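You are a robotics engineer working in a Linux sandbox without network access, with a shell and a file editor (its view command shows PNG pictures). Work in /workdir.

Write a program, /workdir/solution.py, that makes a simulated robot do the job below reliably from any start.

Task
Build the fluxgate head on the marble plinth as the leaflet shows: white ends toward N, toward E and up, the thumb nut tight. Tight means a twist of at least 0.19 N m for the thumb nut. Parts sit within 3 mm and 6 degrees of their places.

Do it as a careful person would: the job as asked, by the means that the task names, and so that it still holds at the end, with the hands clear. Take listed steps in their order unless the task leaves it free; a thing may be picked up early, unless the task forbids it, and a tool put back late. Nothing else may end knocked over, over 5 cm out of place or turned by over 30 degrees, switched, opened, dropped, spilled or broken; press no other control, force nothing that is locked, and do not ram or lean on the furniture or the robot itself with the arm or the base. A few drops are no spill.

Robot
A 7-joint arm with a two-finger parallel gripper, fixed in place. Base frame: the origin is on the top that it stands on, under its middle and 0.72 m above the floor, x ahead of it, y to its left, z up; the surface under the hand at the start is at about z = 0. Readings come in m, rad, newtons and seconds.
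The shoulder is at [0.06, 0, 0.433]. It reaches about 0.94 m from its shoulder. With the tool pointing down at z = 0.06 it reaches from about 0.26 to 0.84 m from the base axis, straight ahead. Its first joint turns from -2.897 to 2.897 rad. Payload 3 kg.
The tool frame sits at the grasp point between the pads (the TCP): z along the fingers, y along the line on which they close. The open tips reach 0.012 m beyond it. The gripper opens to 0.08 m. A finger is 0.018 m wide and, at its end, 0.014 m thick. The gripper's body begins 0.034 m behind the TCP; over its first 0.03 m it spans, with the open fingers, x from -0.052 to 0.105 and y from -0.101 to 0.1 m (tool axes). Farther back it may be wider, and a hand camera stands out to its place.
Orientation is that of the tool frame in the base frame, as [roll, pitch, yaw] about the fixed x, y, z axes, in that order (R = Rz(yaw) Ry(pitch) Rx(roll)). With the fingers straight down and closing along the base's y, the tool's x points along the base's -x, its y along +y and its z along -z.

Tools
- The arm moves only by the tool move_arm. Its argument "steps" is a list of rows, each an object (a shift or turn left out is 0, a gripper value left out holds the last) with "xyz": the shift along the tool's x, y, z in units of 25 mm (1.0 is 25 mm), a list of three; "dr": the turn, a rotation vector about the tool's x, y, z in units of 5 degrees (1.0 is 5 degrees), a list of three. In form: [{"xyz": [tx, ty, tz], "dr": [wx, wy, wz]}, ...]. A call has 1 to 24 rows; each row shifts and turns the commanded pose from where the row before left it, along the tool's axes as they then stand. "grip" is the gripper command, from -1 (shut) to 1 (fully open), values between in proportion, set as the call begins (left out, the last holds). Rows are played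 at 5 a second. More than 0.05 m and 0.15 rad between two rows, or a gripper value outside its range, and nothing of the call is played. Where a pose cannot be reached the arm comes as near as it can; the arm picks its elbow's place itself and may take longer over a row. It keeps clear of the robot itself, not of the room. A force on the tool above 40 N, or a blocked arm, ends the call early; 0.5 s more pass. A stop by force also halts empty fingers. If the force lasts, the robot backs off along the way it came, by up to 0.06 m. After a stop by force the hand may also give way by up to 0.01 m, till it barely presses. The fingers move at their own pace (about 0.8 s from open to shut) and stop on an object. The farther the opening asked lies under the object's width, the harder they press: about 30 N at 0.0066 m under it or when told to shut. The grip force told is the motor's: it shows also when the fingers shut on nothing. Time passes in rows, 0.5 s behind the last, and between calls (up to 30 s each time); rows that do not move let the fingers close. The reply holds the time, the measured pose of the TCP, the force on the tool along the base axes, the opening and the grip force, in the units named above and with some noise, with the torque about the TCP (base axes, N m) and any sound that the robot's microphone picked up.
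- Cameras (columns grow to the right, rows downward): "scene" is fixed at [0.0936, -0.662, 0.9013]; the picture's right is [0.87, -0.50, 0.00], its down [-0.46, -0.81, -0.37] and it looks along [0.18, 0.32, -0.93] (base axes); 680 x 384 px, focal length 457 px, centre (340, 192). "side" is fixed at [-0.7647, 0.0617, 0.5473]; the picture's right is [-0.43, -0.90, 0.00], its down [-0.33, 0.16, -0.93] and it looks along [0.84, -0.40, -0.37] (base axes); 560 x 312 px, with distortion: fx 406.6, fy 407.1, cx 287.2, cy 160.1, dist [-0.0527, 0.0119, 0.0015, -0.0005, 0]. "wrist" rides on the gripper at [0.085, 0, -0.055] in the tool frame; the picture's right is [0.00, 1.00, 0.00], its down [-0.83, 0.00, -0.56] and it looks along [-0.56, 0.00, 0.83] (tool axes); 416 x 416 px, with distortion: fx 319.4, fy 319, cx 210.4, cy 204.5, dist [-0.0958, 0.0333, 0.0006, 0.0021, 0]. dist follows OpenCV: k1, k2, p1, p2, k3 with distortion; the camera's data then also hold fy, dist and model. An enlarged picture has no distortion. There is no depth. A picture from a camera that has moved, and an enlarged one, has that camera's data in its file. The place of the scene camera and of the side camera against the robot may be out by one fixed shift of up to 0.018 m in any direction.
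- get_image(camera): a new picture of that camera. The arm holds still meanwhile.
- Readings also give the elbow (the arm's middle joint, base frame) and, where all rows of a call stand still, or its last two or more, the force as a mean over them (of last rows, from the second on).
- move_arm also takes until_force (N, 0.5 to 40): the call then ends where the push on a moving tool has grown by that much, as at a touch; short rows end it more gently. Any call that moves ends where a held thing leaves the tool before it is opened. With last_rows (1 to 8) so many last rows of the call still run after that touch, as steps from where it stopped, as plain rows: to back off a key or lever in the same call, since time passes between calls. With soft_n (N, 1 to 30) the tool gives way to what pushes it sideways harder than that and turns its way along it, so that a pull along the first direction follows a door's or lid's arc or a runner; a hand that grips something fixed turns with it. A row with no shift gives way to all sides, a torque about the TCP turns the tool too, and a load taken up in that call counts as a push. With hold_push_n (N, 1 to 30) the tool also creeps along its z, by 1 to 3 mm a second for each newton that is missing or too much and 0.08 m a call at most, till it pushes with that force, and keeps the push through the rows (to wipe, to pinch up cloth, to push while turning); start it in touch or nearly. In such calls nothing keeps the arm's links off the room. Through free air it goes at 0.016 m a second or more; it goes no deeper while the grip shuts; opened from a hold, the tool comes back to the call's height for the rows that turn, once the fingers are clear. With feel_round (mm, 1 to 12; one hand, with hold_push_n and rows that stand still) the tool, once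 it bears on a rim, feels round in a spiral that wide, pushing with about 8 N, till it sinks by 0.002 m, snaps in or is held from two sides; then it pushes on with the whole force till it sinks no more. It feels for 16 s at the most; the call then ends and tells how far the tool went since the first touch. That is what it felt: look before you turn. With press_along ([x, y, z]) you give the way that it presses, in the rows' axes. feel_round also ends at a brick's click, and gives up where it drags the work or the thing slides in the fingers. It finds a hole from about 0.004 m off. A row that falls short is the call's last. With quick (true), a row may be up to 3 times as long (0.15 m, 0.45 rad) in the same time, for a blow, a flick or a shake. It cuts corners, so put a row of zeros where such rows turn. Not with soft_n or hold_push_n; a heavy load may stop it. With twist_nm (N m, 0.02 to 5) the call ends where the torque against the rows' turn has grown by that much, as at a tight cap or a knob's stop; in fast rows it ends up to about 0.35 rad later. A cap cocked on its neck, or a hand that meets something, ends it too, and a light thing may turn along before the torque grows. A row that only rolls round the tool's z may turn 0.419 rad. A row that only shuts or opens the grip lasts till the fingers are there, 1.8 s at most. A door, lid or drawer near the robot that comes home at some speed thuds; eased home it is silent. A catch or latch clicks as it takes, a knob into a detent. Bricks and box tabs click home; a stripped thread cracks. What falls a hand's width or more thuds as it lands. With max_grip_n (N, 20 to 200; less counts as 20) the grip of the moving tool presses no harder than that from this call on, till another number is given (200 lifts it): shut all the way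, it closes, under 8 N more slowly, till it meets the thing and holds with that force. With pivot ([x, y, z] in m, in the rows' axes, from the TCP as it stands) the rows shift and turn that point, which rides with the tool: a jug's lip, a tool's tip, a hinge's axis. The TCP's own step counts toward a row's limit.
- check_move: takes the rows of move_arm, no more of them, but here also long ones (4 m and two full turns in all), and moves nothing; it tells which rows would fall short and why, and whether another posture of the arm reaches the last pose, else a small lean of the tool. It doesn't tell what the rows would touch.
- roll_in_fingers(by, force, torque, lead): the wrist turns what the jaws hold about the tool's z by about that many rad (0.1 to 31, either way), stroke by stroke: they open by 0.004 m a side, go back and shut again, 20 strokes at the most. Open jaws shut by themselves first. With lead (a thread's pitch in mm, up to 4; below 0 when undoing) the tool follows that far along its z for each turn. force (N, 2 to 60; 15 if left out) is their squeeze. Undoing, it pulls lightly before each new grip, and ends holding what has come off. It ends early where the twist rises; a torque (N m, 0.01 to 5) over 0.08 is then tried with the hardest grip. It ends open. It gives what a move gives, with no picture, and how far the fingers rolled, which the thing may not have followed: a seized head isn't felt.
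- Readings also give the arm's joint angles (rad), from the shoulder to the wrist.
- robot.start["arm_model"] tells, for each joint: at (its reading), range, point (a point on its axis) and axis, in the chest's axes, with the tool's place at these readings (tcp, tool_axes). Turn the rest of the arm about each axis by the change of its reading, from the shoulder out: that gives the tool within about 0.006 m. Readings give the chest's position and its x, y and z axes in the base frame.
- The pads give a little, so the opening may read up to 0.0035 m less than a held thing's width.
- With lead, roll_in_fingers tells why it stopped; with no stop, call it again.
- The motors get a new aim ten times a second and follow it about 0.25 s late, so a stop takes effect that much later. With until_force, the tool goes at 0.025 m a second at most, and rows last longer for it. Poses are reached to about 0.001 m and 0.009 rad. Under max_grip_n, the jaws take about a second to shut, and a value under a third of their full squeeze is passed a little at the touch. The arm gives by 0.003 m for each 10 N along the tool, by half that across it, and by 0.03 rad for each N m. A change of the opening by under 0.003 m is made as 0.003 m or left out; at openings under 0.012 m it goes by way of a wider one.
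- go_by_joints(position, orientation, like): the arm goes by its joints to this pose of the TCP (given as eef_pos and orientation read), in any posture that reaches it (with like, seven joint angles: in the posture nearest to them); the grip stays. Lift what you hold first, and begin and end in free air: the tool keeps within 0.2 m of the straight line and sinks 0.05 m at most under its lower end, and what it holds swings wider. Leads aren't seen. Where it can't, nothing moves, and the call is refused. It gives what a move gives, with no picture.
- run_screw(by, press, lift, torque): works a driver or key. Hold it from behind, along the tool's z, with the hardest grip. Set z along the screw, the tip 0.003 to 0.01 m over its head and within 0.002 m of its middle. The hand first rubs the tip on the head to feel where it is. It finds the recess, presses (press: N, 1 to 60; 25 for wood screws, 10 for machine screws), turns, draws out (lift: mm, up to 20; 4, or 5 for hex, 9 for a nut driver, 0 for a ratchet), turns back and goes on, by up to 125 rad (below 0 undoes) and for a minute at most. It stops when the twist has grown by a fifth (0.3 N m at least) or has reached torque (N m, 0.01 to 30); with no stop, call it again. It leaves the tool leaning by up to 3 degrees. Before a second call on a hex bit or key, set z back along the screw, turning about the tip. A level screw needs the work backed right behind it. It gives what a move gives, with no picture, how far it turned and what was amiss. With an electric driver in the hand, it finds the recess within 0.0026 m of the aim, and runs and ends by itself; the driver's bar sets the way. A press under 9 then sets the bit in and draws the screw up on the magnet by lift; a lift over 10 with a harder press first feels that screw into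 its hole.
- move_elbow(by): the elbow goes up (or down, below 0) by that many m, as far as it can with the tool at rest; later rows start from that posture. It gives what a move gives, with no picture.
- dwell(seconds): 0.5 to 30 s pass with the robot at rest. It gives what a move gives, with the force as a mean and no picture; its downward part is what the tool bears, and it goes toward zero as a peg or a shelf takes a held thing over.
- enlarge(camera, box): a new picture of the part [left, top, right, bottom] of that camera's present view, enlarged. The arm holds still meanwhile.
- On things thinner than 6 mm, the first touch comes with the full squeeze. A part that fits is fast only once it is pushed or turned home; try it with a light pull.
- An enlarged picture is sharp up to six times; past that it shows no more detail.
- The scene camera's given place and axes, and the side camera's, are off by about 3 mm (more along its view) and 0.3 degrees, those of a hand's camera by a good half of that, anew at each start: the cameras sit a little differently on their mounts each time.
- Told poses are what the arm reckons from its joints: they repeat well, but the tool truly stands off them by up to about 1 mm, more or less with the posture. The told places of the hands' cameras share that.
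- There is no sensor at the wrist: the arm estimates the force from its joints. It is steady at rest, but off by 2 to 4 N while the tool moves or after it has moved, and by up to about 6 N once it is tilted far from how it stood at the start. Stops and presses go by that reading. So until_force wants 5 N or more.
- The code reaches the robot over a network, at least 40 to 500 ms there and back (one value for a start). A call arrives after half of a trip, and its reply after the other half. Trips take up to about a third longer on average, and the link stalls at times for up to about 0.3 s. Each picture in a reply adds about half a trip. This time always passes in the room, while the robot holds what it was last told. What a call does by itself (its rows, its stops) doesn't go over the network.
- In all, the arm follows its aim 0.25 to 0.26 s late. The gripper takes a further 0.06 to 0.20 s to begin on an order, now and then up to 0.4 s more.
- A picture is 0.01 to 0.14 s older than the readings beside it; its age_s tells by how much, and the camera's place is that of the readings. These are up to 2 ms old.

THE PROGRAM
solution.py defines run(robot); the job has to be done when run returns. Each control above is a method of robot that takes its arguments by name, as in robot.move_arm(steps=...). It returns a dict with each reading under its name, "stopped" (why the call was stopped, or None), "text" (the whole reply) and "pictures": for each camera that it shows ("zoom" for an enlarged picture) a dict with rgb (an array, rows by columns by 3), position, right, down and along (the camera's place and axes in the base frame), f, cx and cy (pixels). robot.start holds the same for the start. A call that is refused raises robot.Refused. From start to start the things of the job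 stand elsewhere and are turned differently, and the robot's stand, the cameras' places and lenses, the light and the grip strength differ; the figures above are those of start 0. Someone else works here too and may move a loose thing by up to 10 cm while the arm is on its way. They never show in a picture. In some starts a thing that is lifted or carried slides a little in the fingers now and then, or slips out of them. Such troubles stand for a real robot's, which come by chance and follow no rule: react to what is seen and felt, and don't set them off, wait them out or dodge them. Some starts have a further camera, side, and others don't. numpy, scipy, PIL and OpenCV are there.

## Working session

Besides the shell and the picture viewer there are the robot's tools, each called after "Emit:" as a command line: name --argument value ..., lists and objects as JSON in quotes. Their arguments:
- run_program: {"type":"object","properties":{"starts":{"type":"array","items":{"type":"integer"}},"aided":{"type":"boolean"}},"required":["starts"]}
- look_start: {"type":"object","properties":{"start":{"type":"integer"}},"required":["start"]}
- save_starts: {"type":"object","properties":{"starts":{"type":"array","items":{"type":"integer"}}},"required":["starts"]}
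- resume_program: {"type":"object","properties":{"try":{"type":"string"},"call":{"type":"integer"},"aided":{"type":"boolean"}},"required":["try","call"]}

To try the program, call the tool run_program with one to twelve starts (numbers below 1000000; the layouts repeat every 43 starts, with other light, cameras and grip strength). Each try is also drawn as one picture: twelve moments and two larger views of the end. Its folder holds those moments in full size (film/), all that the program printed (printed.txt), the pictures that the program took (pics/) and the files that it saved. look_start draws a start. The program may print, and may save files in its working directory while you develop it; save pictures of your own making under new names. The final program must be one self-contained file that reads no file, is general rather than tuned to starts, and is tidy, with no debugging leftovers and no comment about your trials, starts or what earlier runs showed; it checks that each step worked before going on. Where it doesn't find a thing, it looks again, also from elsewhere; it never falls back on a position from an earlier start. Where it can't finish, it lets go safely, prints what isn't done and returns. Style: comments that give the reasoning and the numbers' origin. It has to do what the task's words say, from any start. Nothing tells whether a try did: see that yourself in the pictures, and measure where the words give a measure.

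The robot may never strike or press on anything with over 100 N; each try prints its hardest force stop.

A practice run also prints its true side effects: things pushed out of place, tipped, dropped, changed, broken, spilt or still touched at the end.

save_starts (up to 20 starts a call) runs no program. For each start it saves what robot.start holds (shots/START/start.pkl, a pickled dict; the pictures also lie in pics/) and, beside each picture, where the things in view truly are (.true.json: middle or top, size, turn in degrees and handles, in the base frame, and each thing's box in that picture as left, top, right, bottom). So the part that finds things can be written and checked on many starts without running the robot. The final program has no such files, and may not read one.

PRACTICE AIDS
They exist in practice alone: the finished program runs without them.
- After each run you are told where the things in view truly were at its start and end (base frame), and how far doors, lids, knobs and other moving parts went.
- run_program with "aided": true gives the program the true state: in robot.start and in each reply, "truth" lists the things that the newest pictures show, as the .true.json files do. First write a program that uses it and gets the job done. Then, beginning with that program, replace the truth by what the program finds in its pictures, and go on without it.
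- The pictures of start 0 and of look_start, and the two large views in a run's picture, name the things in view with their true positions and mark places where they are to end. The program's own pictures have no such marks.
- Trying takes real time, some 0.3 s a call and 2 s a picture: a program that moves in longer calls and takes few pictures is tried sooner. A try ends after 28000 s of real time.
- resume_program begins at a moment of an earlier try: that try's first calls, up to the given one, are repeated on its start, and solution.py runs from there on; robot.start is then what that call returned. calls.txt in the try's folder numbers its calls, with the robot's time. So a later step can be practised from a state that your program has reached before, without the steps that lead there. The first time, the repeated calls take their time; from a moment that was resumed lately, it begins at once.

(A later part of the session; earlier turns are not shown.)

View /workdir/pics/v.png

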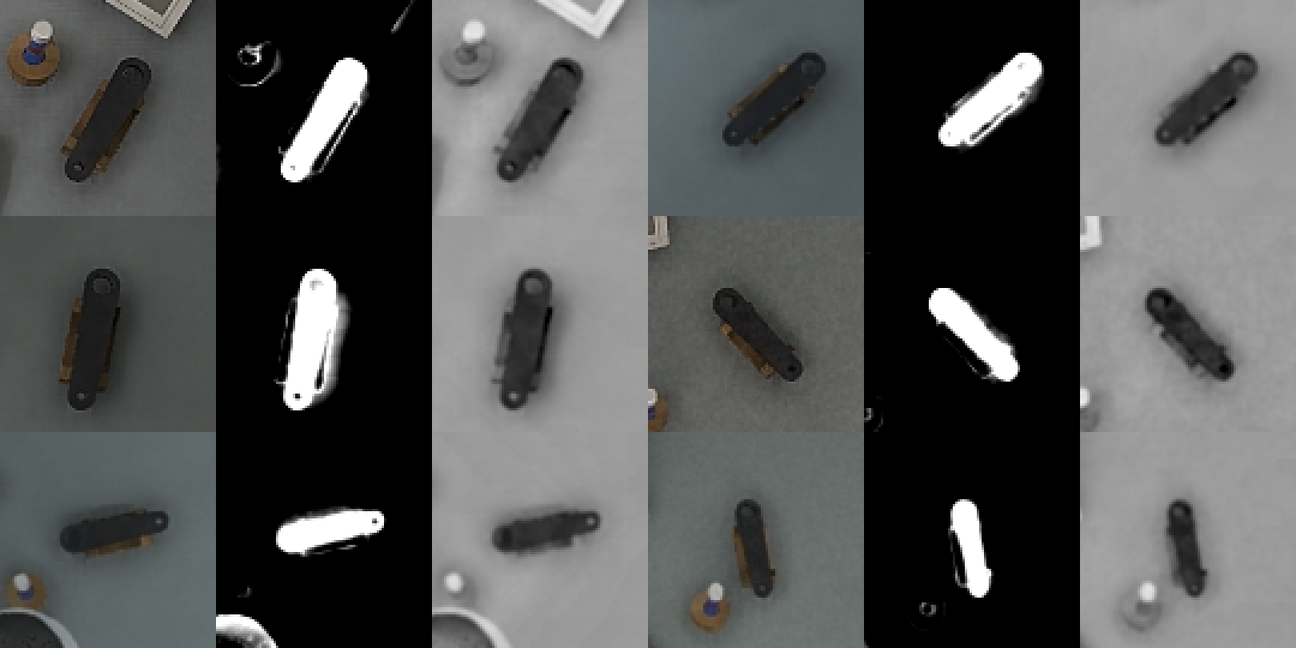

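```bash
cd /workdir && ls -la . src dev runs && cat src/a_shapes.py
```

```text
.:
total 40
drwxr-xr-x  8 agent agent 4096 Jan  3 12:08 .
drwxr-xr-x 22 root  root  4096 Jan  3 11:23 ..
drwxr-xr-x  2 agent agent 4096 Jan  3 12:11 dev
drwxr-xr-x  2 agent agent 4096 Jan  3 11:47 pics
drwxr-xr-x  8 agent agent 4096 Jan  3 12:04 runs
-rw-r--r--  1 agent agent 1151 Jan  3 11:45 sheet.py
drwxr-xr-x 22 agent agent 4096 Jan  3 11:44 shots
-rw-r--r--  1 agent agent 3516 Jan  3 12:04 solution.py
drwxr-xr-x  2 agent agent 4096 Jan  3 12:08 src
drwxr-xr-x  3 agent agent 4096 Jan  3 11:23 start0

dev:
total 52
drwxr-xr-x 2 agent agent 4096 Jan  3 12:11 .
drwxr-xr-x 8 agent agent 4096 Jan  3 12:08 ..
-rw-r--r-- 1 agent agent 1806 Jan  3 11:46 base.py
-rw-r--r-- 1 agent agent  734 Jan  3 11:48 chk.py
-rw-r--r-- 1 agent agent  615 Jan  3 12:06 leaf.py
-rw-r--r-- 1 agent agent 4027 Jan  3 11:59 meas.py
-rw-r--r-- 1 agent agent 2621 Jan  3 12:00 meas2.py
-rw-r--r-- 1 agent agent 1677 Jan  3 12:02 meas3.py
-rw-r--r-- 1 agent agent 1100 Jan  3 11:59 pl.pkl
-rw-r--r-- 1 agent agent 2125 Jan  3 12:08 t_find.py
-rw-r--r-- 1 agent agent  589 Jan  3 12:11 t_look.py
-rw-r--r-- 1 agent agent 5812 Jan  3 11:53 vis0.py

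runs:
total 32
drwxr-xr-x 8 agent agent 4096 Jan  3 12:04 .
drwxr-xr-x 8 agent agent 4096 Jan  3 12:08 ..
drwxr-xr-x 4 agent agent 4096 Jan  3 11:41 001_start0
drwxr-xr-x 4 agent agent 4096 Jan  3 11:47 003_start0
drwxr-xr-x 4 agent agent 4096 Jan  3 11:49 004_start4
drwxr-xr-x 4 agent agent 4096 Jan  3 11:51 005_start4
drwxr-xr-x 4 agent agent 4096 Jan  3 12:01 006_start4
drwxr-xr-x 4 agent agent 4096 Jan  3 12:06 007_start4

src:
total 36
drwxr-xr-x 2 agent agent  4096 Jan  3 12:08 .
drwxr-xr-x 8 agent agent  4096 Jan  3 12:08 ..
-rw-r--r-- 1 agent agent 14698 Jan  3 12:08 a_shapes.py
-rw-r--r-- 1 agent agent 11253 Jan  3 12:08 b_vision.py
"""Builds the fluxgate head on its marble plinth.

The leaflet's order is kept: red sensor (white end to N), green sensor (white
end to E), blue sensor (white end up), clamp strap, thumb nut.

Every thing has a small solid model. The scene camera tells roughly where a
thing is; the hand's camera then fits the model's outline to a few tenths of a
millimetre. A held part and its seat are measured in the same pictures just
before it goes in, so errors of the camera's mount, of the arm's joints and of
the grip drop out. The same models keep the hand and the arm off the room.

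Poses are 4x4 matrices in the base frame. Lengths are in m, but for the
models' own measures, which are in mm.
"""
import itertools

import cv2
import numpy as np
from numpy.linalg import inv, norm
from scipy.optimize import least_squares
from scipy.spatial import ConvexHull
from scipy.spatial.transform import Rotation

MM = 1e-3
DEG = np.pi / 180
UP = np.array([0.0, 0.0, 1.0])


class Setback(Exception):
    """A step did not work; the part can be tried again."""


# ---------------------------------------------------------------- poses

def frame(shift=(0, 0, 0), turn=(0, 0, 0)):
    pose = np.eye(4)
    pose[:3, :3] = Rotation.from_rotvec(turn).as_matrix()
    pose[:3, 3] = shift
    return pose


def flat(x, y, yaw, z=0.0):
    return frame((x, y, z), (0, 0, yaw))


def apply(pose, points):
    return np.asarray(points, float) @ pose[:3, :3].T + pose[:3, 3]


def turn_of(pose):
    return Rotation.from_matrix(pose[:3, :3]).as_rotvec()


def yaw_of(pose):
    return np.arctan2(pose[1, 0], pose[0, 0])


def raised(pose, height):
    return frame(height * UP) @ pose


def backed(pose, distance):
    """The tool drawn back along its own z."""
    return pose @ frame(-distance * UP)


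def angle(a, b):
    return np.arccos(np.clip(a @ b / (norm(a) * norm(b)), -1, 1))


def pointing_down(yaw, pitch=0.0, roll=0.0):
    """Fingers down, tool x at the yaw. Pitch > 0 lifts the camera's side."""
    return (flat(0, 0, yaw) @ frame(turn=(np.pi, 0, 0))
            @ frame(turn=(0, pitch, 0)) @ frame(turn=(roll, 0, 0)))


# ---------------------------------------------------------------- models

# Each paint's colour as a multiple of the table's grey.
PAINTS = {
    'table': (1.0, 1.0, 1.0), 'marble': (1.3, 1.22, 1.22), 'white': (1.6, 1.5, 1.5),
    'red': (1.3, 0.3, 0.28), 'green': (0.3, 0.85, 0.45), 'blue': (0.3, 0.55, 1.25),
    'copper': (0.9, 0.4, 0.15), 'brown': (0.55, 0.35, 0.28), 'brass': (1.05, 0.8, 0.28),
    'wood': (1.15, 0.8, 0.45), 'black': (0.38, 0.36, 0.38), 'dark': (0.15, 0.12, 0.1),
    'robot': (0.5, 0.5, 0.5)}
PAINT = {name: index for index, name in enumerate(PAINTS)}
COLOURS = np.array(list(PAINTS.values()))


def box(xs, ys, zs):
    return np.array(list(itertools.product(xs, ys, zs)), float)


def ring(radius, z, count=40, x=0.0, y=0.0):
    a = np.arange(count) * 2 * np.pi / count
    return np.c_[x + radius * np.cos(a), y + radius * np.sin(a), np.full(count, z)]


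def lathe(*profile, x=0.0, y=0.0):
    """The corners of a round body about a vertical axis, from (radius, z) pairs."""
    return np.vstack([ring(r, z, x=x, y=y) for r, z in profile])


def quarters(points, count):
    return apply(flat(0, 0, count * np.pi / 2), points)


class Solid:
    """The convex hull of some corners, in one paint."""

    def __init__(self, corners, paint):
        self.corners = np.asarray(corners, float) * MM
        self.paint = PAINT[paint]
        hull = ConvexHull(self.corners)
        facets = hull.equations
        self.planes = facets[np.unique(facets.round(6), axis=0, return_index=True)[1]]
        edges = np.array([(tri[k - 1], tri[k - 2], i, j)
                          for i, (tri, beside) in enumerate(zip(hull.simplices, hull.neighbors))
                          for k, j in enumerate(beside)
                          if j > i and facets[i, :3] @ facets[j, :3] < 0.99999])
        self.edges = self.corners[edges[:, :2]]
        self.edge_normals = facets[edges[:, 2:], :3]
        self.middle = self.corners.mean(0)
        self.radius = norm(self.corners - self.middle, axis=1).max()

    def span(self, origin, rays):
        """How far along each ray it enters and leaves (inf, -inf for a miss)."""
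        enter, leave = np.full(len(rays), np.inf), np.full(len(rays), -np.inf)
        to = self.middle - origin
        near = np.flatnonzero(to @ to - (rays @ to) ** 2 < self.radius ** 2)
        slope = rays[near] @ self.planes[:, :3].T
        slope[np.abs(slope) < 1e-12] = 1e-12
        t = -(self.planes[:, :3] @ origin + self.planes[:, 3]) / slope
        first = np.where(slope < 0, t, -np.inf).max(1)
        last = np.where(slope > 0, t, np.inf).min(1)
        hit = (first < last) & (first > 0)
        enter[near[hit]], leave[near[hit]] = first[hit], last[hit]
        return enter, leave


class Shape:
    """Solids less holes. Marks are groups of (look, points) that tell it in a picture."""

    def __init__(self, solids, holes=(), marks=()):
        self.solids = [Solid(*s) for s in solids]
        self.holes = [Solid(*h) for h in holes]
        self.marks = [(look, np.asarray(points, float) * MM) for look, points in marks]
        self.corners = np.vstack([s.corners for s in self.solids])
        self.middle = (self.corners.min(0) + self.corners.max(0)) / 2
        self.radius = norm(self.corners - self.middle, axis=1).max()


def cast(things, origin, rays):
    """Depth and paint of what each ray meets first, among (shape, pose) pairs."""
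    depth, paint = np.full(len(rays), np.inf), np.full(len(rays), PAINT['table'])
    for shape, pose in things:
        start, ways = apply(inv(pose), origin), rays @ pose[:3, :3]
        holes = [(hole.paint, *hole.span(start, ways)) for hole in shape.holes]
        for solid in shape.solids:
            enter, leave = solid.span(start, ways)
            seen = np.full(len(rays), solid.paint)
            for lining, first, last in holes * 2:       # twice: one hole may lead into another
                inside = (enter >= first - 1e-7) & (enter < last)
                enter[inside], seen[inside] = last[inside], lining
            hit = (enter < leave) & (enter < depth)
            depth[hit], paint[hit] = enter[hit], seen[hit]
    return depth, paint


def clearance(things, points, radii=0.0, cap=0.05):
    """A lower bound of the gap between balls at the points and the things."""
    radii = np.broadcast_to(radii, len(points))
    gap = cap
    for shape, pose in things:
        local = apply(inv(pose), points)
        near = norm(local - shape.middle, axis=1) - radii < shape.radius + gap
        local, sizes = local[near], radii[near]
        for solid in shape.solids if len(local) else ():
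            near = norm(local - solid.middle, axis=1) - sizes < solid.radius + gap
            if near.any():
                outside = (local[near] @ solid.planes[:, :3].T + solid.planes[:, 3]).max(1)
                gap = min(gap, (outside - sizes[near]).min())
    return gap


# All measures below come from outlines fitted to enlarged pictures from many sides.

def make_plinth():
    """Origin on the table under its middle, x toward E, y toward N."""
    solids = [(box((-77.5, 77.5), (-77.5, 77.5), (11, 40)), 'marble'),
              (lathe((13, 40), (13, 75.5), x=34, y=34), 'brown'),
              (lathe((7, 40), (7, 76.6), (6.4, 77.2), x=-34, y=-34), 'brass'),
              (lathe((2.9, 77.2), (2.9, 98), (2, 99), x=-34, y=-34), 'brass'),
              (box((-10, 10), (58, 76), (39, 40.2)), 'red'),
              (box((56, 76), (-9, 9), (39, 40.2)), 'green'),
              (box((50, 70), (51, 69), (39, 40.2)), 'blue')]
    cradles = []
    for k, floor in enumerate((61.2, 44.2, 61.2, 44.2)):
        top = floor + 8.8
        wall = np.vstack([box((34.1, 52.4), (8.3, 12.4), (floor, top - 1.6)),
                          box((34.1, 52.4), (9.9, 12.4), (top,))])
        for corners in (box((34.1, 52.4), (-12.4, 12.4), (40, floor)), wall, wall * (1, -1, 1),
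                        box((48.4, 52.4), (-12.4, 12.4), (floor, top))):
            solids.append((quarters(corners, k), 'brown'))
        cradles.append(('brown', quarters(box((39, 48), (-8, 0, 8), (floor + 3,)), k)))
    label = box((-7, 7), (-7, 0, 7), (40,))
    marks = [('brown', ring(9, 70, 8, 34, 34))] + cradles + [
        ('brass', box((-34,), (-34,), (50, 60, 70, 77))),
        ('label red', label + (0, 67, 0)), ('label green', label + (66, 0, 0)),
        ('label blue', label + (60, 60, 0)),
        ('grey', np.vstack([ring(5, 40, 4), box((-66, 66), (-66, -40), (40,)),
                            box((-66, -40), (40, 66), (40,))]))]
    return Shape(solids, marks=marks)


def make_bar(colour):
    """A red or green sensor. Origin in its middle, x toward the white end."""
    def tube(radius, start, end):
        return lathe((radius, start), (radius, end))[:, [2, 0, 1]]
    side = (-7.85, 7.85)
    return Shape([(box((34, 48), side, side), 'white'), (box((-48, -34), side, side), colour),
                  (tube(7.05, 7, 34), colour), (tube(7.05, -34, -7), colour),
                  (tube(6.9, -7, 7), 'copper')],
                 marks=[('warm', box((-3, 0, 3), (-2, 2), (0,))),
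                        (colour, box((14, 19, 24, 28), (-4, 0, 4), (0,))),
                        (colour, box((-14, -24, -34, -44), (-4, 0, 4), (0,))),
                        ('white', box((40, 44), (-3, 3), (2,))),
                        ('not ' + colour, box((-30, -15, 15, 30, 42), (-15, 15), (0,))),
                        ('not ' + colour, box((-58, 42), (-3, 3), (0,)))])


def make_rod():
    """The blue sensor. Origin in the middle of its foot, z toward the white end."""
    return Shape([(lathe((6.5, 0), (8, 1.5), (8, 19), (7.15, 19.8)), 'blue'),
                  (lathe((7.15, 19.8), (7.15, 34)), 'blue'), (lathe((6.95, 34), (6.95, 48)), 'copper'),
                  (lathe((7.15, 48), (7.15, 62)), 'blue'),
                  (lathe((8, 62), (8, 74.2), (6.2, 76)), 'white')],
                 marks=[('warm', np.vstack([ring(3, z, 4) for z in (39, 43)])),
                        ('blue', np.vstack([ring(4, z, 4) for z in (4, 12, 20, 28)])),
                        ('blue', np.vstack([ring(4, z, 4) for z in (53, 57)])),
                        ('white', np.vstack([ring(3, z, 4) for z in (68, 72)])),
                        ('not blue', box((0,), (0,), (-12, 70)))])


HOLE = 48.1     # the strap's holes from its middle: half the way from stud to socket


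def make_strap():
    """Origin on its underside between the holes, x toward the wide hole."""
    body = np.vstack([lathe((15, 0), (15, 9), x=HOLE), lathe((11, 0), (11, 9), x=-HOLE)])
    holes = [(lathe(*profile, x=x), 'black') for x, r in ((HOLE, 8.65), (-HOLE, 3.5))
             for profile in (((r + 1.1, 9.01), (r, 7.9)), ((r, 7.91), (r, 1.09)),
                             ((r, 1.1), (r + 1.1, -0.01)))]
    inside = np.array([(x, y * (9.5 + x / 24), 5) for x in range(-40, 40, 10) for y in (-1, 0, 1)])
    ends = np.vstack([ring(12, 5, 8, HOLE), ring(7, 5, 8, -HOLE)])
    beside = np.array([(x, y * (20.5 + x / 24), 5) for x in range(-50, 51, 20) for y in (-1, 1)])
    return Shape([(body, 'black')], holes,
                 marks=[('black', [(0, 0, 5)]), ('black', inside), ('black', ends), ('not black', beside),
                        ('not black', box((-67, 71), (-5, 5), (5,))), ('not black', ring(2, 5, 3, HOLE))])


def make_nut():
    """Origin on its axis at the collar's face."""
    return Shape([(lathe((12.9, 4), (12.9, 12.5), (12.4, 13)), 'brass'), (lathe((8, 0), (8, 4)), 'brass')],
                 [(lathe((3.05, -0.01), (3.05, 13.01)), 'dark')],
                 marks=[('brass', [(7, 0, 10)]), ('brass', ring(8, 10, 12)), ('not warm', ring(20, 8, 12))])


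PLINTH = make_plinth()
PARTS = {'red sensor': make_bar('red'), 'green sensor': make_bar('green'), 'blue sensor': make_rod(),
         'clamp strap': make_strap(), 'thumb nut': make_nut()}

# The blue sensor stands 5 mm over the table in a wooden block, the strap lies 14 mm up on a rest.
BLOCK = Shape([(lathe((22, 0), (22, 20)), 'wood')], [(lathe((9, 5), (9, 20.01)), 'dark')],
              marks=[('wood', [(16, 0, 18)]), ('wood', ring(17, 17, 12)), ('not warm', ring(31, 10, 12)),
                     ('white', ring(3, 77, 4))])
REST = Shape([(box((-38, 38), (-20, 20), (0, 4)), 'wood')]
             + [(box((x - 4.7, x + 4.7), (-19.5, 19.5), (4, 14)), 'wood') for x in (-30, 30)])

# The leaflet: an A3 board that leans back over its foot. Origin under its middle, y to its back.
LEAFLET = Shape([(np.vstack([box((-210, 210), (-97, 97), (0,)), box((-210, 210), (38, 45), (265,))]), 'white')])
# The wall runs along the table's back, no nearer than the leaflet's foot.
WALL = Shape([(box((-1500, 1500), (110, 400), (0, 1500)), 'table')])
# The arm's plate, its foot and first link, and the post behind them.
STAND = Shape([(box((-190, 152), (-152, 152), (68, 102)), 'robot'), (lathe((115, 0), (115, 68)), 'robot'),
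               (lathe((105, 102), (75, 240), x=50), 'robot'), (lathe((75, 240), (85, 450), x=60), 'robot'),
               (lathe((40, 102), (40, 1000), x=-160, y=110), 'robot')])
TABLE = Shape([(box((-2000, 2000), (-2000, 2000), (-300, 0)), 'table')])

# Where each part belongs, in the plinth's frame.
SEATS = {'red sensor': flat(0, 0, 90 * DEG, 0.0522), 'green sensor': flat(0, 0, 0, 0.0692),
         'blue sensor': flat(0.034, 0.034, 0, 0.044), 'clamp strap': flat(0, 0, 45 * DEG, 0.0772),
         'thumb nut': flat(-0.034, -0.034, 0, 0.0862)}

# The hand in the tool frame: the body with its narrower underside, the box on
# its back, the camera and its stalk.
HAND_BOXES = [((-24, 24), (-101, 101), (-46, -34)), ((-32, 32), (-103, 103), (-140, -46)),
              ((-52, -30), (-18, 18), (-80, -38)), ((76, 106), (-14, 14), (-82, -46)),
              ((30, 85), (-6, 6), (-105, -70))]
TIP = 0.012     # the fingertips beyond the TCP


def finger_boxes(opening):
    """Both fingers: the 18 x 14 mm end with the pad, and the cranked shank."""
    half = opening / 2 / MM
    return [((-x, x), (side * (half + inner), side * (half + outer)), zs) for side in (-1, 1)
            for x, inner, outer, zs in ((9, 0, 14, (-8, 12)), (10.5, 6, 26, (-34, -8)))]


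def skin(boxes, step):
    """Points on the boxes' faces, at most a step (mm) apart."""
    points = []
    for spans in boxes:
        grid = box(*[np.linspace(a, b, int(np.ceil(abs(b - a) / step)) + 1) for a, b in spans])
        points.append(grid[np.isclose(grid[:, :, None], np.array(spans)).any((1, 2))])
    return np.vstack(points) * MM


HAND_SKIN = np.vstack([skin(HAND_BOXES[:1], 6), skin(HAND_BOXES[1:], 12)])
```

```bash
cd /workdir && cat src/b_vision.py && cat dev/t_find.py && cat dev/base.py && cat sheet.py
```

```text
# ---------------------------------------------------------------- pictures

class View:
    """A picture without distortion, and its camera. The mount corrects the told place."""

    def __init__(self, picture, mount=np.eye(4)):
        axes = np.c_[picture['right'], picture['down'], picture['along']]
        self.told = frame(picture['position'], Rotation.from_matrix(axes).as_rotvec())
        self.pose = self.told @ mount
        self.f = picture['f']
        self.centre = np.array([picture['cx'], picture['cy']]) - 0.5     # pixels counted at their middles
        self.image = cv2.GaussianBlur(picture['rgb'].astype(np.float32), (0, 0), 0.8)
        self.size = np.array(self.image.shape[1::-1])
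        self.looks = {}

    @property
    def eye(self):
        return self.pose[:3, 3]

    def project(self, points, pose=None):
        local = apply(inv(self.pose if pose is None else pose), points)
        return local[..., :2] / np.maximum(local[..., 2:], 1e-3) * self.f + self.centre

    def rays(self, pixels):
        rays = np.c_[(pixels - self.centre) / self.f, np.ones(len(pixels))] @ self.pose[:3, :3].T
        return rays / norm(rays, axis=1, keepdims=True)

    def shows(self, pixels, border=0):
        return ((pixels >= border) & (pixels <= self.size - 1 - border)).all(-1)

    def read(self, image, pixels):
        """An image's values at an (n, m, 2) array of pixels."""
        pixels = pixels.astype(np.float32)
        return np.concatenate([cv2.remap(image, pixels[i:i + 30000], None, cv2.INTER_LINEAR,
                                         borderMode=cv2.BORDER_REPLICATE)
                               for i in range(0, len(pixels), 30000)])

    def look(self, name):
        """How much each pixel looks like a paint or a kind of paint, from 0 to 1."""
        if not self.looks:
            self.looks = self._sort_pixels()
        if name.startswith('not '):
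            return 1 - self.looks[name[4:]]
        if name.startswith('label '):       # half of a label is its white letter, and a cradle may hide it
            return 0.3 + 0.7 * self.looks[name[6:]]
        return self.looks[name]

    def _sort_pixels(self):
        # Logarithms turn exposure and colour cast into offsets. The cast is taken
        # from the greyish pixels, the light from each pixel's wide neighbourhood.
        logs = np.log(self.image + 6)
        light = logs.mean(2)
        tint = (logs[..., 0] - logs[..., 1] / 2 - logs[..., 2] / 2) + 0.866j * (logs[..., 1] - logs[..., 2])
        grey = tint[(np.abs(tint) < 0.3) & (light >= np.median(light))]
        if len(grey):
            tint = tint - np.median(grey.real) - 1j * np.median(grey.imag)
        window = min(0.13 * self.f / max(self.eye[2], 0.05), self.size.min() * 0.8)
        small = cv2.resize((light * 40).astype(np.uint8), None, fx=0.25, fy=0.25, interpolation=cv2.INTER_AREA)
        light = light - cv2.resize(cv2.medianBlur(small, int(window / 8) * 2 + 1), tuple(self.size)) / 40

        def ramp(values, low, high):
            return np.clip((values - low) / (high - low), 0, 1)

        def hue(degrees, spread, strong):
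            off = np.angle(tint * np.exp(-1j * degrees * DEG)) / DEG
            return ramp(np.abs(off), 2 * spread, spread) * ramp(np.abs(tint), strong * 0.4, strong)

        grey = ramp(np.abs(tint), 0.4, 0.2)
        looks = {'red': hue(0, 9, 0.6), 'green': hue(140, 25, 0.35), 'blue': hue(218, 25, 0.4),
                 'brass': hue(44, 9, 0.55), 'wood': hue(33, 10, 0.45), 'warm': hue(30, 22, 0.45),
                 'brown': hue(16, 14, 0.35) * ramp(light, -0.1, -0.45), 'grey': grey * ramp(light, -0.6, -0.3),
                 'white': grey * ramp(light, -0.1, 0.25), 'black': grey * ramp(light, -0.25, -0.6),
                 'light': light}
        return {name: image.astype(np.float32) for name, image in looks.items()}


def likeness(view, shape, poses):
    """How well the marks match at each pose: the geometric mean over their groups."""
    total = np.zeros(len(poses))
    for look, points in shape.marks:
        pixels = view.project(np.einsum('nij,mj->nmi', poses[:, :3, :3], points) + poses[:, None, :3, 3])
        values = np.where(view.shows(pixels), view.read(view.look(look), pixels), 0.3)
        total += np.log(0.05 + 0.95 * values.mean(1))
    return np.exp(total / len(shape.marks))


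def search(view, shape, lie, around, reach, others=(), turns=48):
    """The likeliest places of a shape, lying as the pose 'lie' does, within reach of a point.

    Its first mark is put on every spot of that look which the others neither hide
    nor take up. Gives (likeness, pose) pairs, the best first.
    """
    look, points = shape.marks[0]
    anchor = apply(lie, points[0])
    steps = np.arange(-reach, reach, 0.003)
    spots = box(around[0] + steps, around[1] + steps, (anchor[2],))
    pixels = view.project(spots)
    values = view.read(view.look(look), pixels[:, None])[:, 0] * view.shows(pixels)
    spots, pixels, values = (a[values > 0.3] for a in (spots, pixels, values))
    free = cast(others, view.eye, view.rays(pixels))[0] > norm(spots - view.eye, axis=1) - 0.004
    spots = spots[free][np.argsort(-values[free])[:20000]]
    if not len(spots):
        return []
    scores, poses = np.zeros(len(spots)), np.zeros((len(spots), 4, 4))
    for yaw in np.arange(turns) * 2 * np.pi / turns:
        trial = np.tile(flat(0, 0, yaw) @ lie, (len(spots), 1, 1))
        trial[:, :3, 3] += spots - apply(flat(0, 0, yaw), anchor)
        score = likeness(view, shape, trial)
        better = score > scores
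        scores[better], poses[better] = score[better], trial[better]
    found = []
    while len(found) < 4 and scores.max() > 0.2:
        best = scores.argmax()
        found.append((scores[best], poses[best]))
        scores[norm(spots - spots[best], axis=1) < 0.03] = 0
    return found


def outline(view, shape, pose, others):
    """Points of the shape where the picture should show one paint against another.

    Gives them in the shape's frame, with their pixels, the edges' normals there
    and the step in colour along these normals.
    """
    eye = apply(inv(pose), view.eye)
    edges = np.vstack([s.edges for s in shape.solids + shape.holes])
    normals = np.vstack([s.edge_normals for s in shape.solids + shape.holes])
    facing = np.einsum('nj,nkj->nk', eye - edges[:, 0], normals) > 0
    sharp = (normals[:, 0] * normals[:, 1]).sum(1) < 0.9
    edges = edges[(facing[:, 0] != facing[:, 1]) | sharp]
    ends = view.project(apply(pose, edges))
    along = ends[:, 1] - ends[:, 0]
    run = np.r_[0, np.cumsum(np.clip(norm(along, axis=1), 1e-6, 1500))]
    stations = np.arange(2, run[-1], 4.0)               # a point every 4 pixels
    edge = np.searchsorted(run, stations) - 1
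    share = ((stations - run[edge]) / np.diff(run)[edge])[:, None]
    points = edges[edge, 0] * (1 - share) + edges[edge, 1] * share
    pixels = view.project(apply(pose, points))
    inside = view.shows(pixels, 4)
    points, pixels, along = points[inside], pixels[inside], along[edge][inside]
    across = along[:, ::-1] * (-1, 1) / np.maximum(norm(along, axis=1, keepdims=True), 1e-9)
    probes = np.vstack([pixels + across * d for d in (-0.1, 0.1, -2, 2)])
    depth, paint = (a.reshape(4, -1) for a in cast([(shape, pose), *others], view.eye, view.rays(probes)))
    keep = ((np.abs(depth[:2].min(0) - norm(points - eye, axis=1)) < 0.5 * MM) & (paint[0] != paint[1])
            & (paint[:2] == paint[2:]).all(0) & (paint != PAINT['robot']).all(0))
    return points[keep], pixels[keep], across[keep], (COLOURS[paint[1]] - COLOURS[paint[0]])[keep]


def find_edges(view, pixels, across, step, reach):
    """How far along its normal each edge truly lies (pixels), and how clear it is (0 to 1)."""
    offsets = np.arange(-reach - 1.0, reach + 2)
    line = pixels[:, None] + offsets[None, :, None] * across[:, None]
    sideways = (across[:, ::-1] * (1, -1))[:, None]
    colours = sum(view.read(view.image, line + d * sideways) for d in (-1.5, 0, 1.5)) / 3
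    step = step - 0.7 * step.mean(1, keepdims=True)     # shadows change the light, not the tint
    step /= norm(step, axis=1, keepdims=True)
    slope = np.einsum('nmc,nc->nm', colours[:, 2:] - colours[:, :-2], step) / 2
    offsets = offsets[1:-1]
    peak = np.clip((slope * (1 - 0.3 * (offsets / reach) ** 2)).argmax(1), 1, len(offsets) - 2)
    before, at, after = (slope[np.arange(len(peak)), peak + d] for d in (-1, 0, 1))
    good = (at >= before) & (at >= after) & (at > 0.8)
    offset = offsets[peak] + 0.5 * (before - after) / np.minimum(before - 2 * at + after, -1e-6)
    return np.where(good, offset, 0), np.where(good, np.minimum(at / 4, 1), 0)


ON_TABLE = (0.02, 0.02, 0.5 * MM, 1e-4, 1e-4, 0.3)      # how freely a fit may shift (m) and turn (rad)
MOUNT_PLAY = (2 * MM,) * 3 + (0.2 * DEG,) * 3           # the hand camera's, as the robot's data give it


def fit(views, shape, pose, others=(), play=ON_TABLE, axes=None, reaches=(4, 2.5, 1.5, 0.8), mount=None):
    """Moves a pose until the shape's outline lies on the pictures' edges.

    Edges are sought within each reach (mm) in turn. The play counts in the frame
    'axes' (upright at the shape's middle if left out). With a mount, the camera's
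    mount is fitted too. Gives the pose, the share of the outline that was found
    in place, and the mount.
    """
    axes = frame(apply(pose, shape.middle)) if axes is None else axes
    offset = inv(axes) @ pose
    scale = np.r_[play, MOUNT_PLAY if mount is not None else ()]

    def state(x):
        x = x * scale
        return axes @ frame(x[:3], x[3:6]) @ offset, None if mount is None else mount @ frame(x[6:9], x[9:])

    def misses(x):
        """Each point's distance from its edge, in mm at the thing."""
        moved, camera = state(x)
        return np.concatenate([
            ((view.project(apply(moved, points), None if camera is None else view.told @ camera) - edge)
             * across).sum(1) * grain for view, points, edge, across, grain in found])

    def cost(x):
        # Cauchy's loss: a wrong edge pulls little. Neighbouring points err together, hence the 0.5.
        miss = misses(x)
        return np.r_[np.sign(miss) * np.sqrt(np.log1p((miss / soft) ** 2)) * weights * 0.5, x]

    x = np.zeros(len(scale))
    for reach in reaches:
        moved, camera = state(x)
        found, weights = [], []
        for view in views:
            if camera is not None:
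                view.pose = view.told @ camera
            points, pixels, across, step = outline(view, shape, moved, others)
            if len(points):
                grain = norm(apply(moved, shape.middle) - view.eye) / view.f / MM
                off, clear = find_edges(view, pixels, across, step, max(3, round(reach / grain)))
                found.append((view, points, pixels + off[:, None] * across, across, grain))
                weights.append(clear)
        if sum(map(len, weights)) < 15:
            return pose, 0.0, mount
        weights, soft = np.concatenate(weights), max(reach / 4, 0.5 * found[0][4])
        x = least_squares(cost, x, max_nfev=15).x
    moved, camera = state(x)
    return moved, np.mean((np.abs(misses(x)) < 2 * soft) & (weights > 0)), camera
import sys,pickle,json,time; sys.path[:0]=['dev','.']
exec(open('src/a_shapes.py').read()+open('src/b_vision.py').read())
def truth(i):
    T={}
    for c in ('scene','wrist','side'):
        try: L=json.load(open(f'shots/{i}/pics/000_{c}.true.json'))['things']
        except FileNotFoundError: continue
        for t in L: T.setdefault((t['name'],tuple(t['centre'])),t)
    T=list(T.values()); out={}
    bars=[t for t in T if t['size'][0]==0.096]
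    for t in T:
        F=flat(*t['centre'][:2],t['yaw']*DEG)
        if t['size'][0]==0.096: out['red sensor' if t is bars[0] else 'green sensor']=raised(F,.008)
        elif t['name']=='fluxgate sensor': out['block']=F
        elif t['name']=='clamp strap': out[t['name']]=raised(F,.014)@frame((-.002,0,0))
        else: out[t['name']]=F
    return out
if __name__=='__main__':
  for i in range(20):
    s=pickle.load(open(f'shots/{i}/start.pkl','rb')); v=View(s['pictures']['scene']); T=truth(i); t0=time.time(); line=f'{i:2d} '
    oth=[(STAND,np.eye(4))]+([(LEAFLET,T['leaflet'])] if 'leaflet' in T else [])
    for name,shape,lie,turns in [('marble plinth',PLINTH,np.eye(4),60),('red sensor',PARTS['red sensor'],frame(.008*UP),48),('green sensor',PARTS['green sensor'],frame(.008*UP),48),('block',BLOCK,np.eye(4),1),('clamp strap',PARTS['clamp strap'],frame(.014*UP),60),('thumb nut',PARTS['thumb nut'],np.eye(4),1)]:
        c=T['marble plinth'][:3,3]
        F=search(v,shape,lie,(0.2,0) if shape is PLINTH else c,0.8 if shape is PLINTH else 0.5,oth,turns)
        if shape is PLINTH: oth.append((PLINTH,T[name])); sh=F[0][1][:2,3]-c[:2] if F and norm(F[0][1][:2,3]-c[:2])<.04 else np.zeros(2)
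        e=[norm(p[:2,3]-sh-T[name][:2,3]) for _,p in F]
        k=int(np.argmin(e)) if F else None
        if k is None or e[k]>0.025: line+=f'| {name[:3]} MISS    {F[0][0] if F else 0:.2f}     '
        else:
            dy=(yaw_of(F[k][1])-yaw_of(T[name])+np.pi)%(2*np.pi)-np.pi
            line+=f'| {name[:3]} {F[k][0]:.2f}/{max([f[0] for j,f in enumerate(F) if j!=k]+[0]):.2f} {e[k]*1e3:2.0f} {dy/DEG if turns>1 else 0:4.0f} '
    print(line,f'{time.time()-t0:.1f}s')
import numpy as np, time, pickle
from scipy.spatial.transform import Rotation as Rot
def pose(r): return np.array(r['eef_pos'],float), Rot.from_euler('xyz',r['orientation']).as_matrix()
def down(yaw,tilt=0):
    c,s=np.cos(yaw),np.sin(yaw)
    R=np.array([[c,s,0],[s,-c,0],[0,0,-1.]])
    return R@Rot.from_rotvec([0,tilt,0]).as_matrix()
class Arm:
    def __init__(s,robot): s.r=robot; s.last=robot.start
    def rows(s,p,R,step=0.04,turn=0.13):
        p0,R0=pose(s.last)
        w=Rot.from_matrix(R0.T@R).as_rotvec()
        n=int(max(1,np.ceil(np.linalg.norm(p-p0)/step),np.ceil(np.linalg.norm(w)/turn)))
        out=[];Rk=R0
        for k in range(n):
            out.append({'xyz':list(map(float,Rk.T@(p-p0)/n/0.025)),'dr':list(map(float,w/n/np.radians(5)))})
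            Rk=Rk@Rot.from_rotvec(w/n).as_matrix()
        return out
    def go(s,p,R,step=0.04,**k):
        p=np.array(p,float)
        rows=s.rows(p,R,step)
        for i in range(0,len(rows),24):
            s.last=s.r.move_arm(steps=rows[i:i+24],**k)
            if s.last['stopped']:break
        q,Q=pose(s.last)
        print('go',p.round(4),'err',((q-p)*1e3).round(1),np.degrees(Rot.from_matrix(Q@R.T).as_rotvec()).round(2),s.last['stopped'],'t',s.last['t'],'F',s.last['contact_force'],'w',s.last['grip_width'],s.last['joint angles'])
        return s.last
CAM=np.array([0.085,0,-0.055]);AL=np.array([-0.5625,0,0.8268])
def view(target,yaw,dist,tilt=0):
    R=down(yaw,tilt)
    return np.array(target)-R@(CAM+AL*dist),R
def zoom(robot,X,cam,half):
    d=np.array(X)-cam['position']; z=d@cam['along']
    u=cam['cx']+cam['f']*(d@cam['right'])/z; v=cam['cy']+cam['f']*(d@cam['down'])/z
    h=half*cam['f']/z
    b=[int(max(0,u-h)),int(max(0,v-h)),int(min(416,u+h)),int(min(416,v+h))]
    return robot.enlarge(camera='wrist',box=b)
import pickle,numpy as np,json,sys
from PIL import Image,ImageDraw
def sheet(ims,cols,out,scale=1):
    w=max(i.shape[1] for i in ims);h=max(i.shape[0] for i in ims)
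    rows=(len(ims)+cols-1)//cols
    S=Image.new('RGB',(w*cols,h*rows))
    for k,i in enumerate(ims): S.paste(Image.fromarray(i),((k%cols)*w,(k//cols)*h))
    if scale!=1: S=S.resize((int(S.width*scale),int(S.height*scale)),Image.LANCZOS)
    S.save(out)
if __name__=='__main__':
  S=[pickle.load(open(f'shots/{i}/start.pkl','rb')) for i in range(20)]
  sheet([s['pictures']['scene']['rgb'] for s in S[:9]],3,'pics/s_a.png')
  sheet([s['pictures']['scene']['rgb'] for s in S[9:18]],3,'pics/s_b.png')
  sheet([s['pictures']['wrist']['rgb'] for s in S],5,'pics/w_a.png',0.9)
  for i,s in enumerate(S):
    print(i,s['eef_pos'],s['orientation'],s['joint angles'],list(s['pictures']))
    for c,p in s['pictures'].items():
        if c!='side':print('   ',c,p['rgb'].shape,p['position'],p['along'],p['f'],p.get('dist'))
    T=json.load(open(f'shots/{i}/pics/000_scene.true.json'))['things']
    print('    ',' | '.join(f"{t['name'][:9]} {t['centre']} {t['size']} {t['yaw']}" for t in T))
```

View /workdir/start0/pics/000_scene.png

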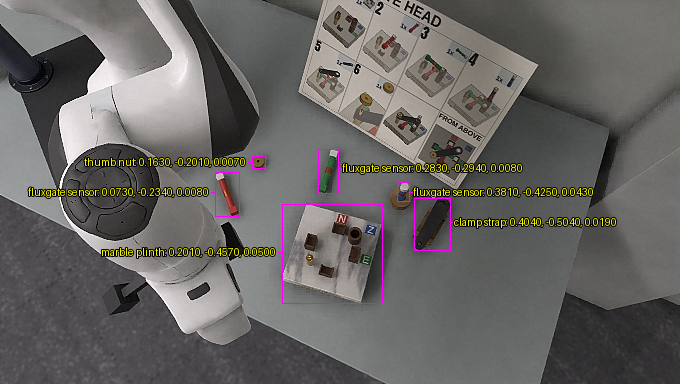

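View /workdir/start0/pics/000_side.png

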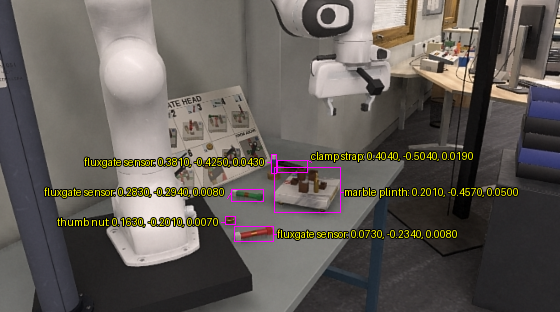

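```bash
cd /workdir && ls pics runs/*/ && cat dev/leaf.py && python -c "
import pickle,json
s=pickle.load(open('shots/0/start.pkl','rb'))
print(s.keys()); print(s['arm_model']); print({k:v for k,v in s.items() if k not in ('pictures','arm_model','text')})
print({k:v for k,v in s['pictures']['wrist'].items() if k!='rgb'})
print(json.load(open('shots/0/pics/000_scene.true.json')))
"
```

```text
pics:
s_a.png
s_b.png
v.png
w_a.png

runs/001_start0/:
calls.txt
film
film.png
pics
printed.txt
solution.py

runs/003_start0/:
calls.txt
film
film.png
pics
printed.txt
solution.py
views.pkl

runs/004_start4/:
film
film.png
pics
printed.txt
solution.py

runs/005_start4/:
calls.txt
film
film.png
pics
printed.txt
solution.py
views.pkl

runs/006_start4/:
calls.txt
film
film.png
pics
printed.txt
solution.py
views.pkl

runs/007_start4/:
calls.txt
film
film.png
pics
printed.txt
solution.py
import sys,pickle,json; sys.path[:0]=['dev','.']
from vis0 import *
for i in range(20):
    T={}
    for c in ('scene','wrist','side'):
        for t in json.load(open(f'shots/{i}/pics/000_{c}.true.json'))['things']: T[(t['name'],tuple(t['centre']))]=t
    L=[t for t in T.values() if t['name']=='leaflet']
    if L:
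        F=inv(frame([*L[0]['centre'][:2],0],[0,0,np.radians(L[0]['yaw'])]))
        print(i,'base',apply(F,np.zeros(3))[:2].round(2),' '.join(t['name'].split()[-1][:3]+str(apply(F,np.array(t['centre']))[:2].round(2)) for t in T.values() if t['name'] not in('leaflet','sensor block','strap rest')))
dict_keys(['stopped', 'text', 't', 'eef_pos', 'orientation', 'contact_force', 'ft_torque', 'grip_width', 'finger_force', 'joint angles', 'elbow', 'chest position', 'chest axes', 'pictures', 'arm_model'])
{'at': [-1.63066, -0.07016, -0.02374, 2.48727, -0.00227, 0.72414, -1.65161], 'range': [[-2.86234, 2.86234], [-1.72788, 1.72788], [-2.86234, 2.86234], [0.10472, 3.03687], [-2.86234, 2.86234], [-0.57596, 3.12414], [-3.64774, 2.07694]], 'point': [[0.06, 0.0, 0.0], [0.06, 0.0, 0.0], [0.0613, 0.0221, 0.3153], [0.0545, -0.0599, 0.321], [0.0285, -0.3751, 0.0881], [0.0285, -0.3751, 0.0881], [0.0213, -0.4628, -0.0188]], 'axis': [[0.0, 0.0, 1.0], [0.9982, -0.0599, 0.0], [0.0042, 0.07, 0.9975], [0.9965, -0.0834, 0.0017], [-0.054, -0.6605, -0.7489], [0.9967, -0.0817, 0.0002], [0.0002, -0.0002, -1.0]], 'slides': [False, False, False, False, False, False, False], 'tcp': [0.0213, -0.4628, -0.1188], 'tool_axes': [[-1.0, 0.0011, -0.0002], [0.0011, 1.0, -0.0002], [0.0002, -0.0002, -1.0]]}
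{'stopped': None, 't': 0.0, 'eef_pos': [0.0213, -0.4628, 0.3142], 'orientation': [-3.141, 0.0, 3.14], 'contact_force': [0.0, 0.0, 0.0], 'ft_torque': [0.0, 0.0, 0.0], 'grip_width': 0.0802, 'finger_force': 0.1, 'joint angles': [-1.63, -0.07, -0.024, 2.487, -0.002, 0.724, -1.651], 'elbow': [0.0539, -0.0599, 0.754], 'chest position': [0.0002, 0.0001, 0.4331], 'chest axes': [[1.0, -0.0003, 0.0], [0.0003, 1.0, 0.0], [0.0, 0.0, 1.0]]}
{'position': array([-0.0644, -0.4637,  0.369 ]), 'right': array([ 2.3e-03,  1.0e+00, -1.0e-04]), 'down': array([ 0.8268, -0.0019,  0.5624]), 'along': array([ 0.5624, -0.0015, -0.8268]), 'f': 319.4, 'cx': 210.4, 'cy': 204.5, 'fy': 319.0, 'dist': array([-0.0958,  0.0333,  0.0006,  0.0021,  0.    ]), 'model': 'radial', 'age_s': 0.052}
{'time_s': 0.0, 'things': [{'name': 'marble plinth', 'centre': [0.201, -0.457, 0.05], 'size': [0.156, 0.156, 0.099], 'yaw': -46.0, 'tilt': 0, 'foot_top_z': [0.0, 0.099], 'box': [282, 204, 382, 303]}, {'name': 'fluxgate sensor', 'centre': [0.073, -0.234, 0.008], 'size': [0.096, 0.016, 0.016], 'yaw': 84.0, 'tilt': 0, 'foot_top_z': [0.0, 0.016], 'box': [215, 172, 239, 216]}, {'name': 'fluxgate sensor', 'centre': [0.283, -0.294, 0.008], 'size': [0.096, 0.016, 0.016], 'yaw': 44.0, 'tilt': 0, 'foot_top_z': [0.0, 0.016], 'box': [318, 149, 338, 193]}, {'name': 'fluxgate sensor', 'centre': [0.381, -0.425, 0.043], 'size': [0.016, 0.016, 0.076], 'yaw': -34.0, 'tilt': 0, 'foot_top_z': [0.005, 0.081], 'box': [397, 182, 409, 201]}, {'name': 'clamp strap', 'centre': [0.404, -0.504, 0.019], 'size': [0.122, 0.03, 0.009], 'yaw': 27.0, 'tilt': 0, 'foot_top_z': [0.014, 0.023], 'box': [414, 198, 450, 250]}, {'name': 'thumb nut', 'centre': [0.163, -0.201, 0.007], 'size': [0.026, 0.026, 0.013], 'yaw': 93.0, 'tilt': 0, 'foot_top_z': [0.0, 0.013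], 'box': [252, 156, 265, 168]}]}
```

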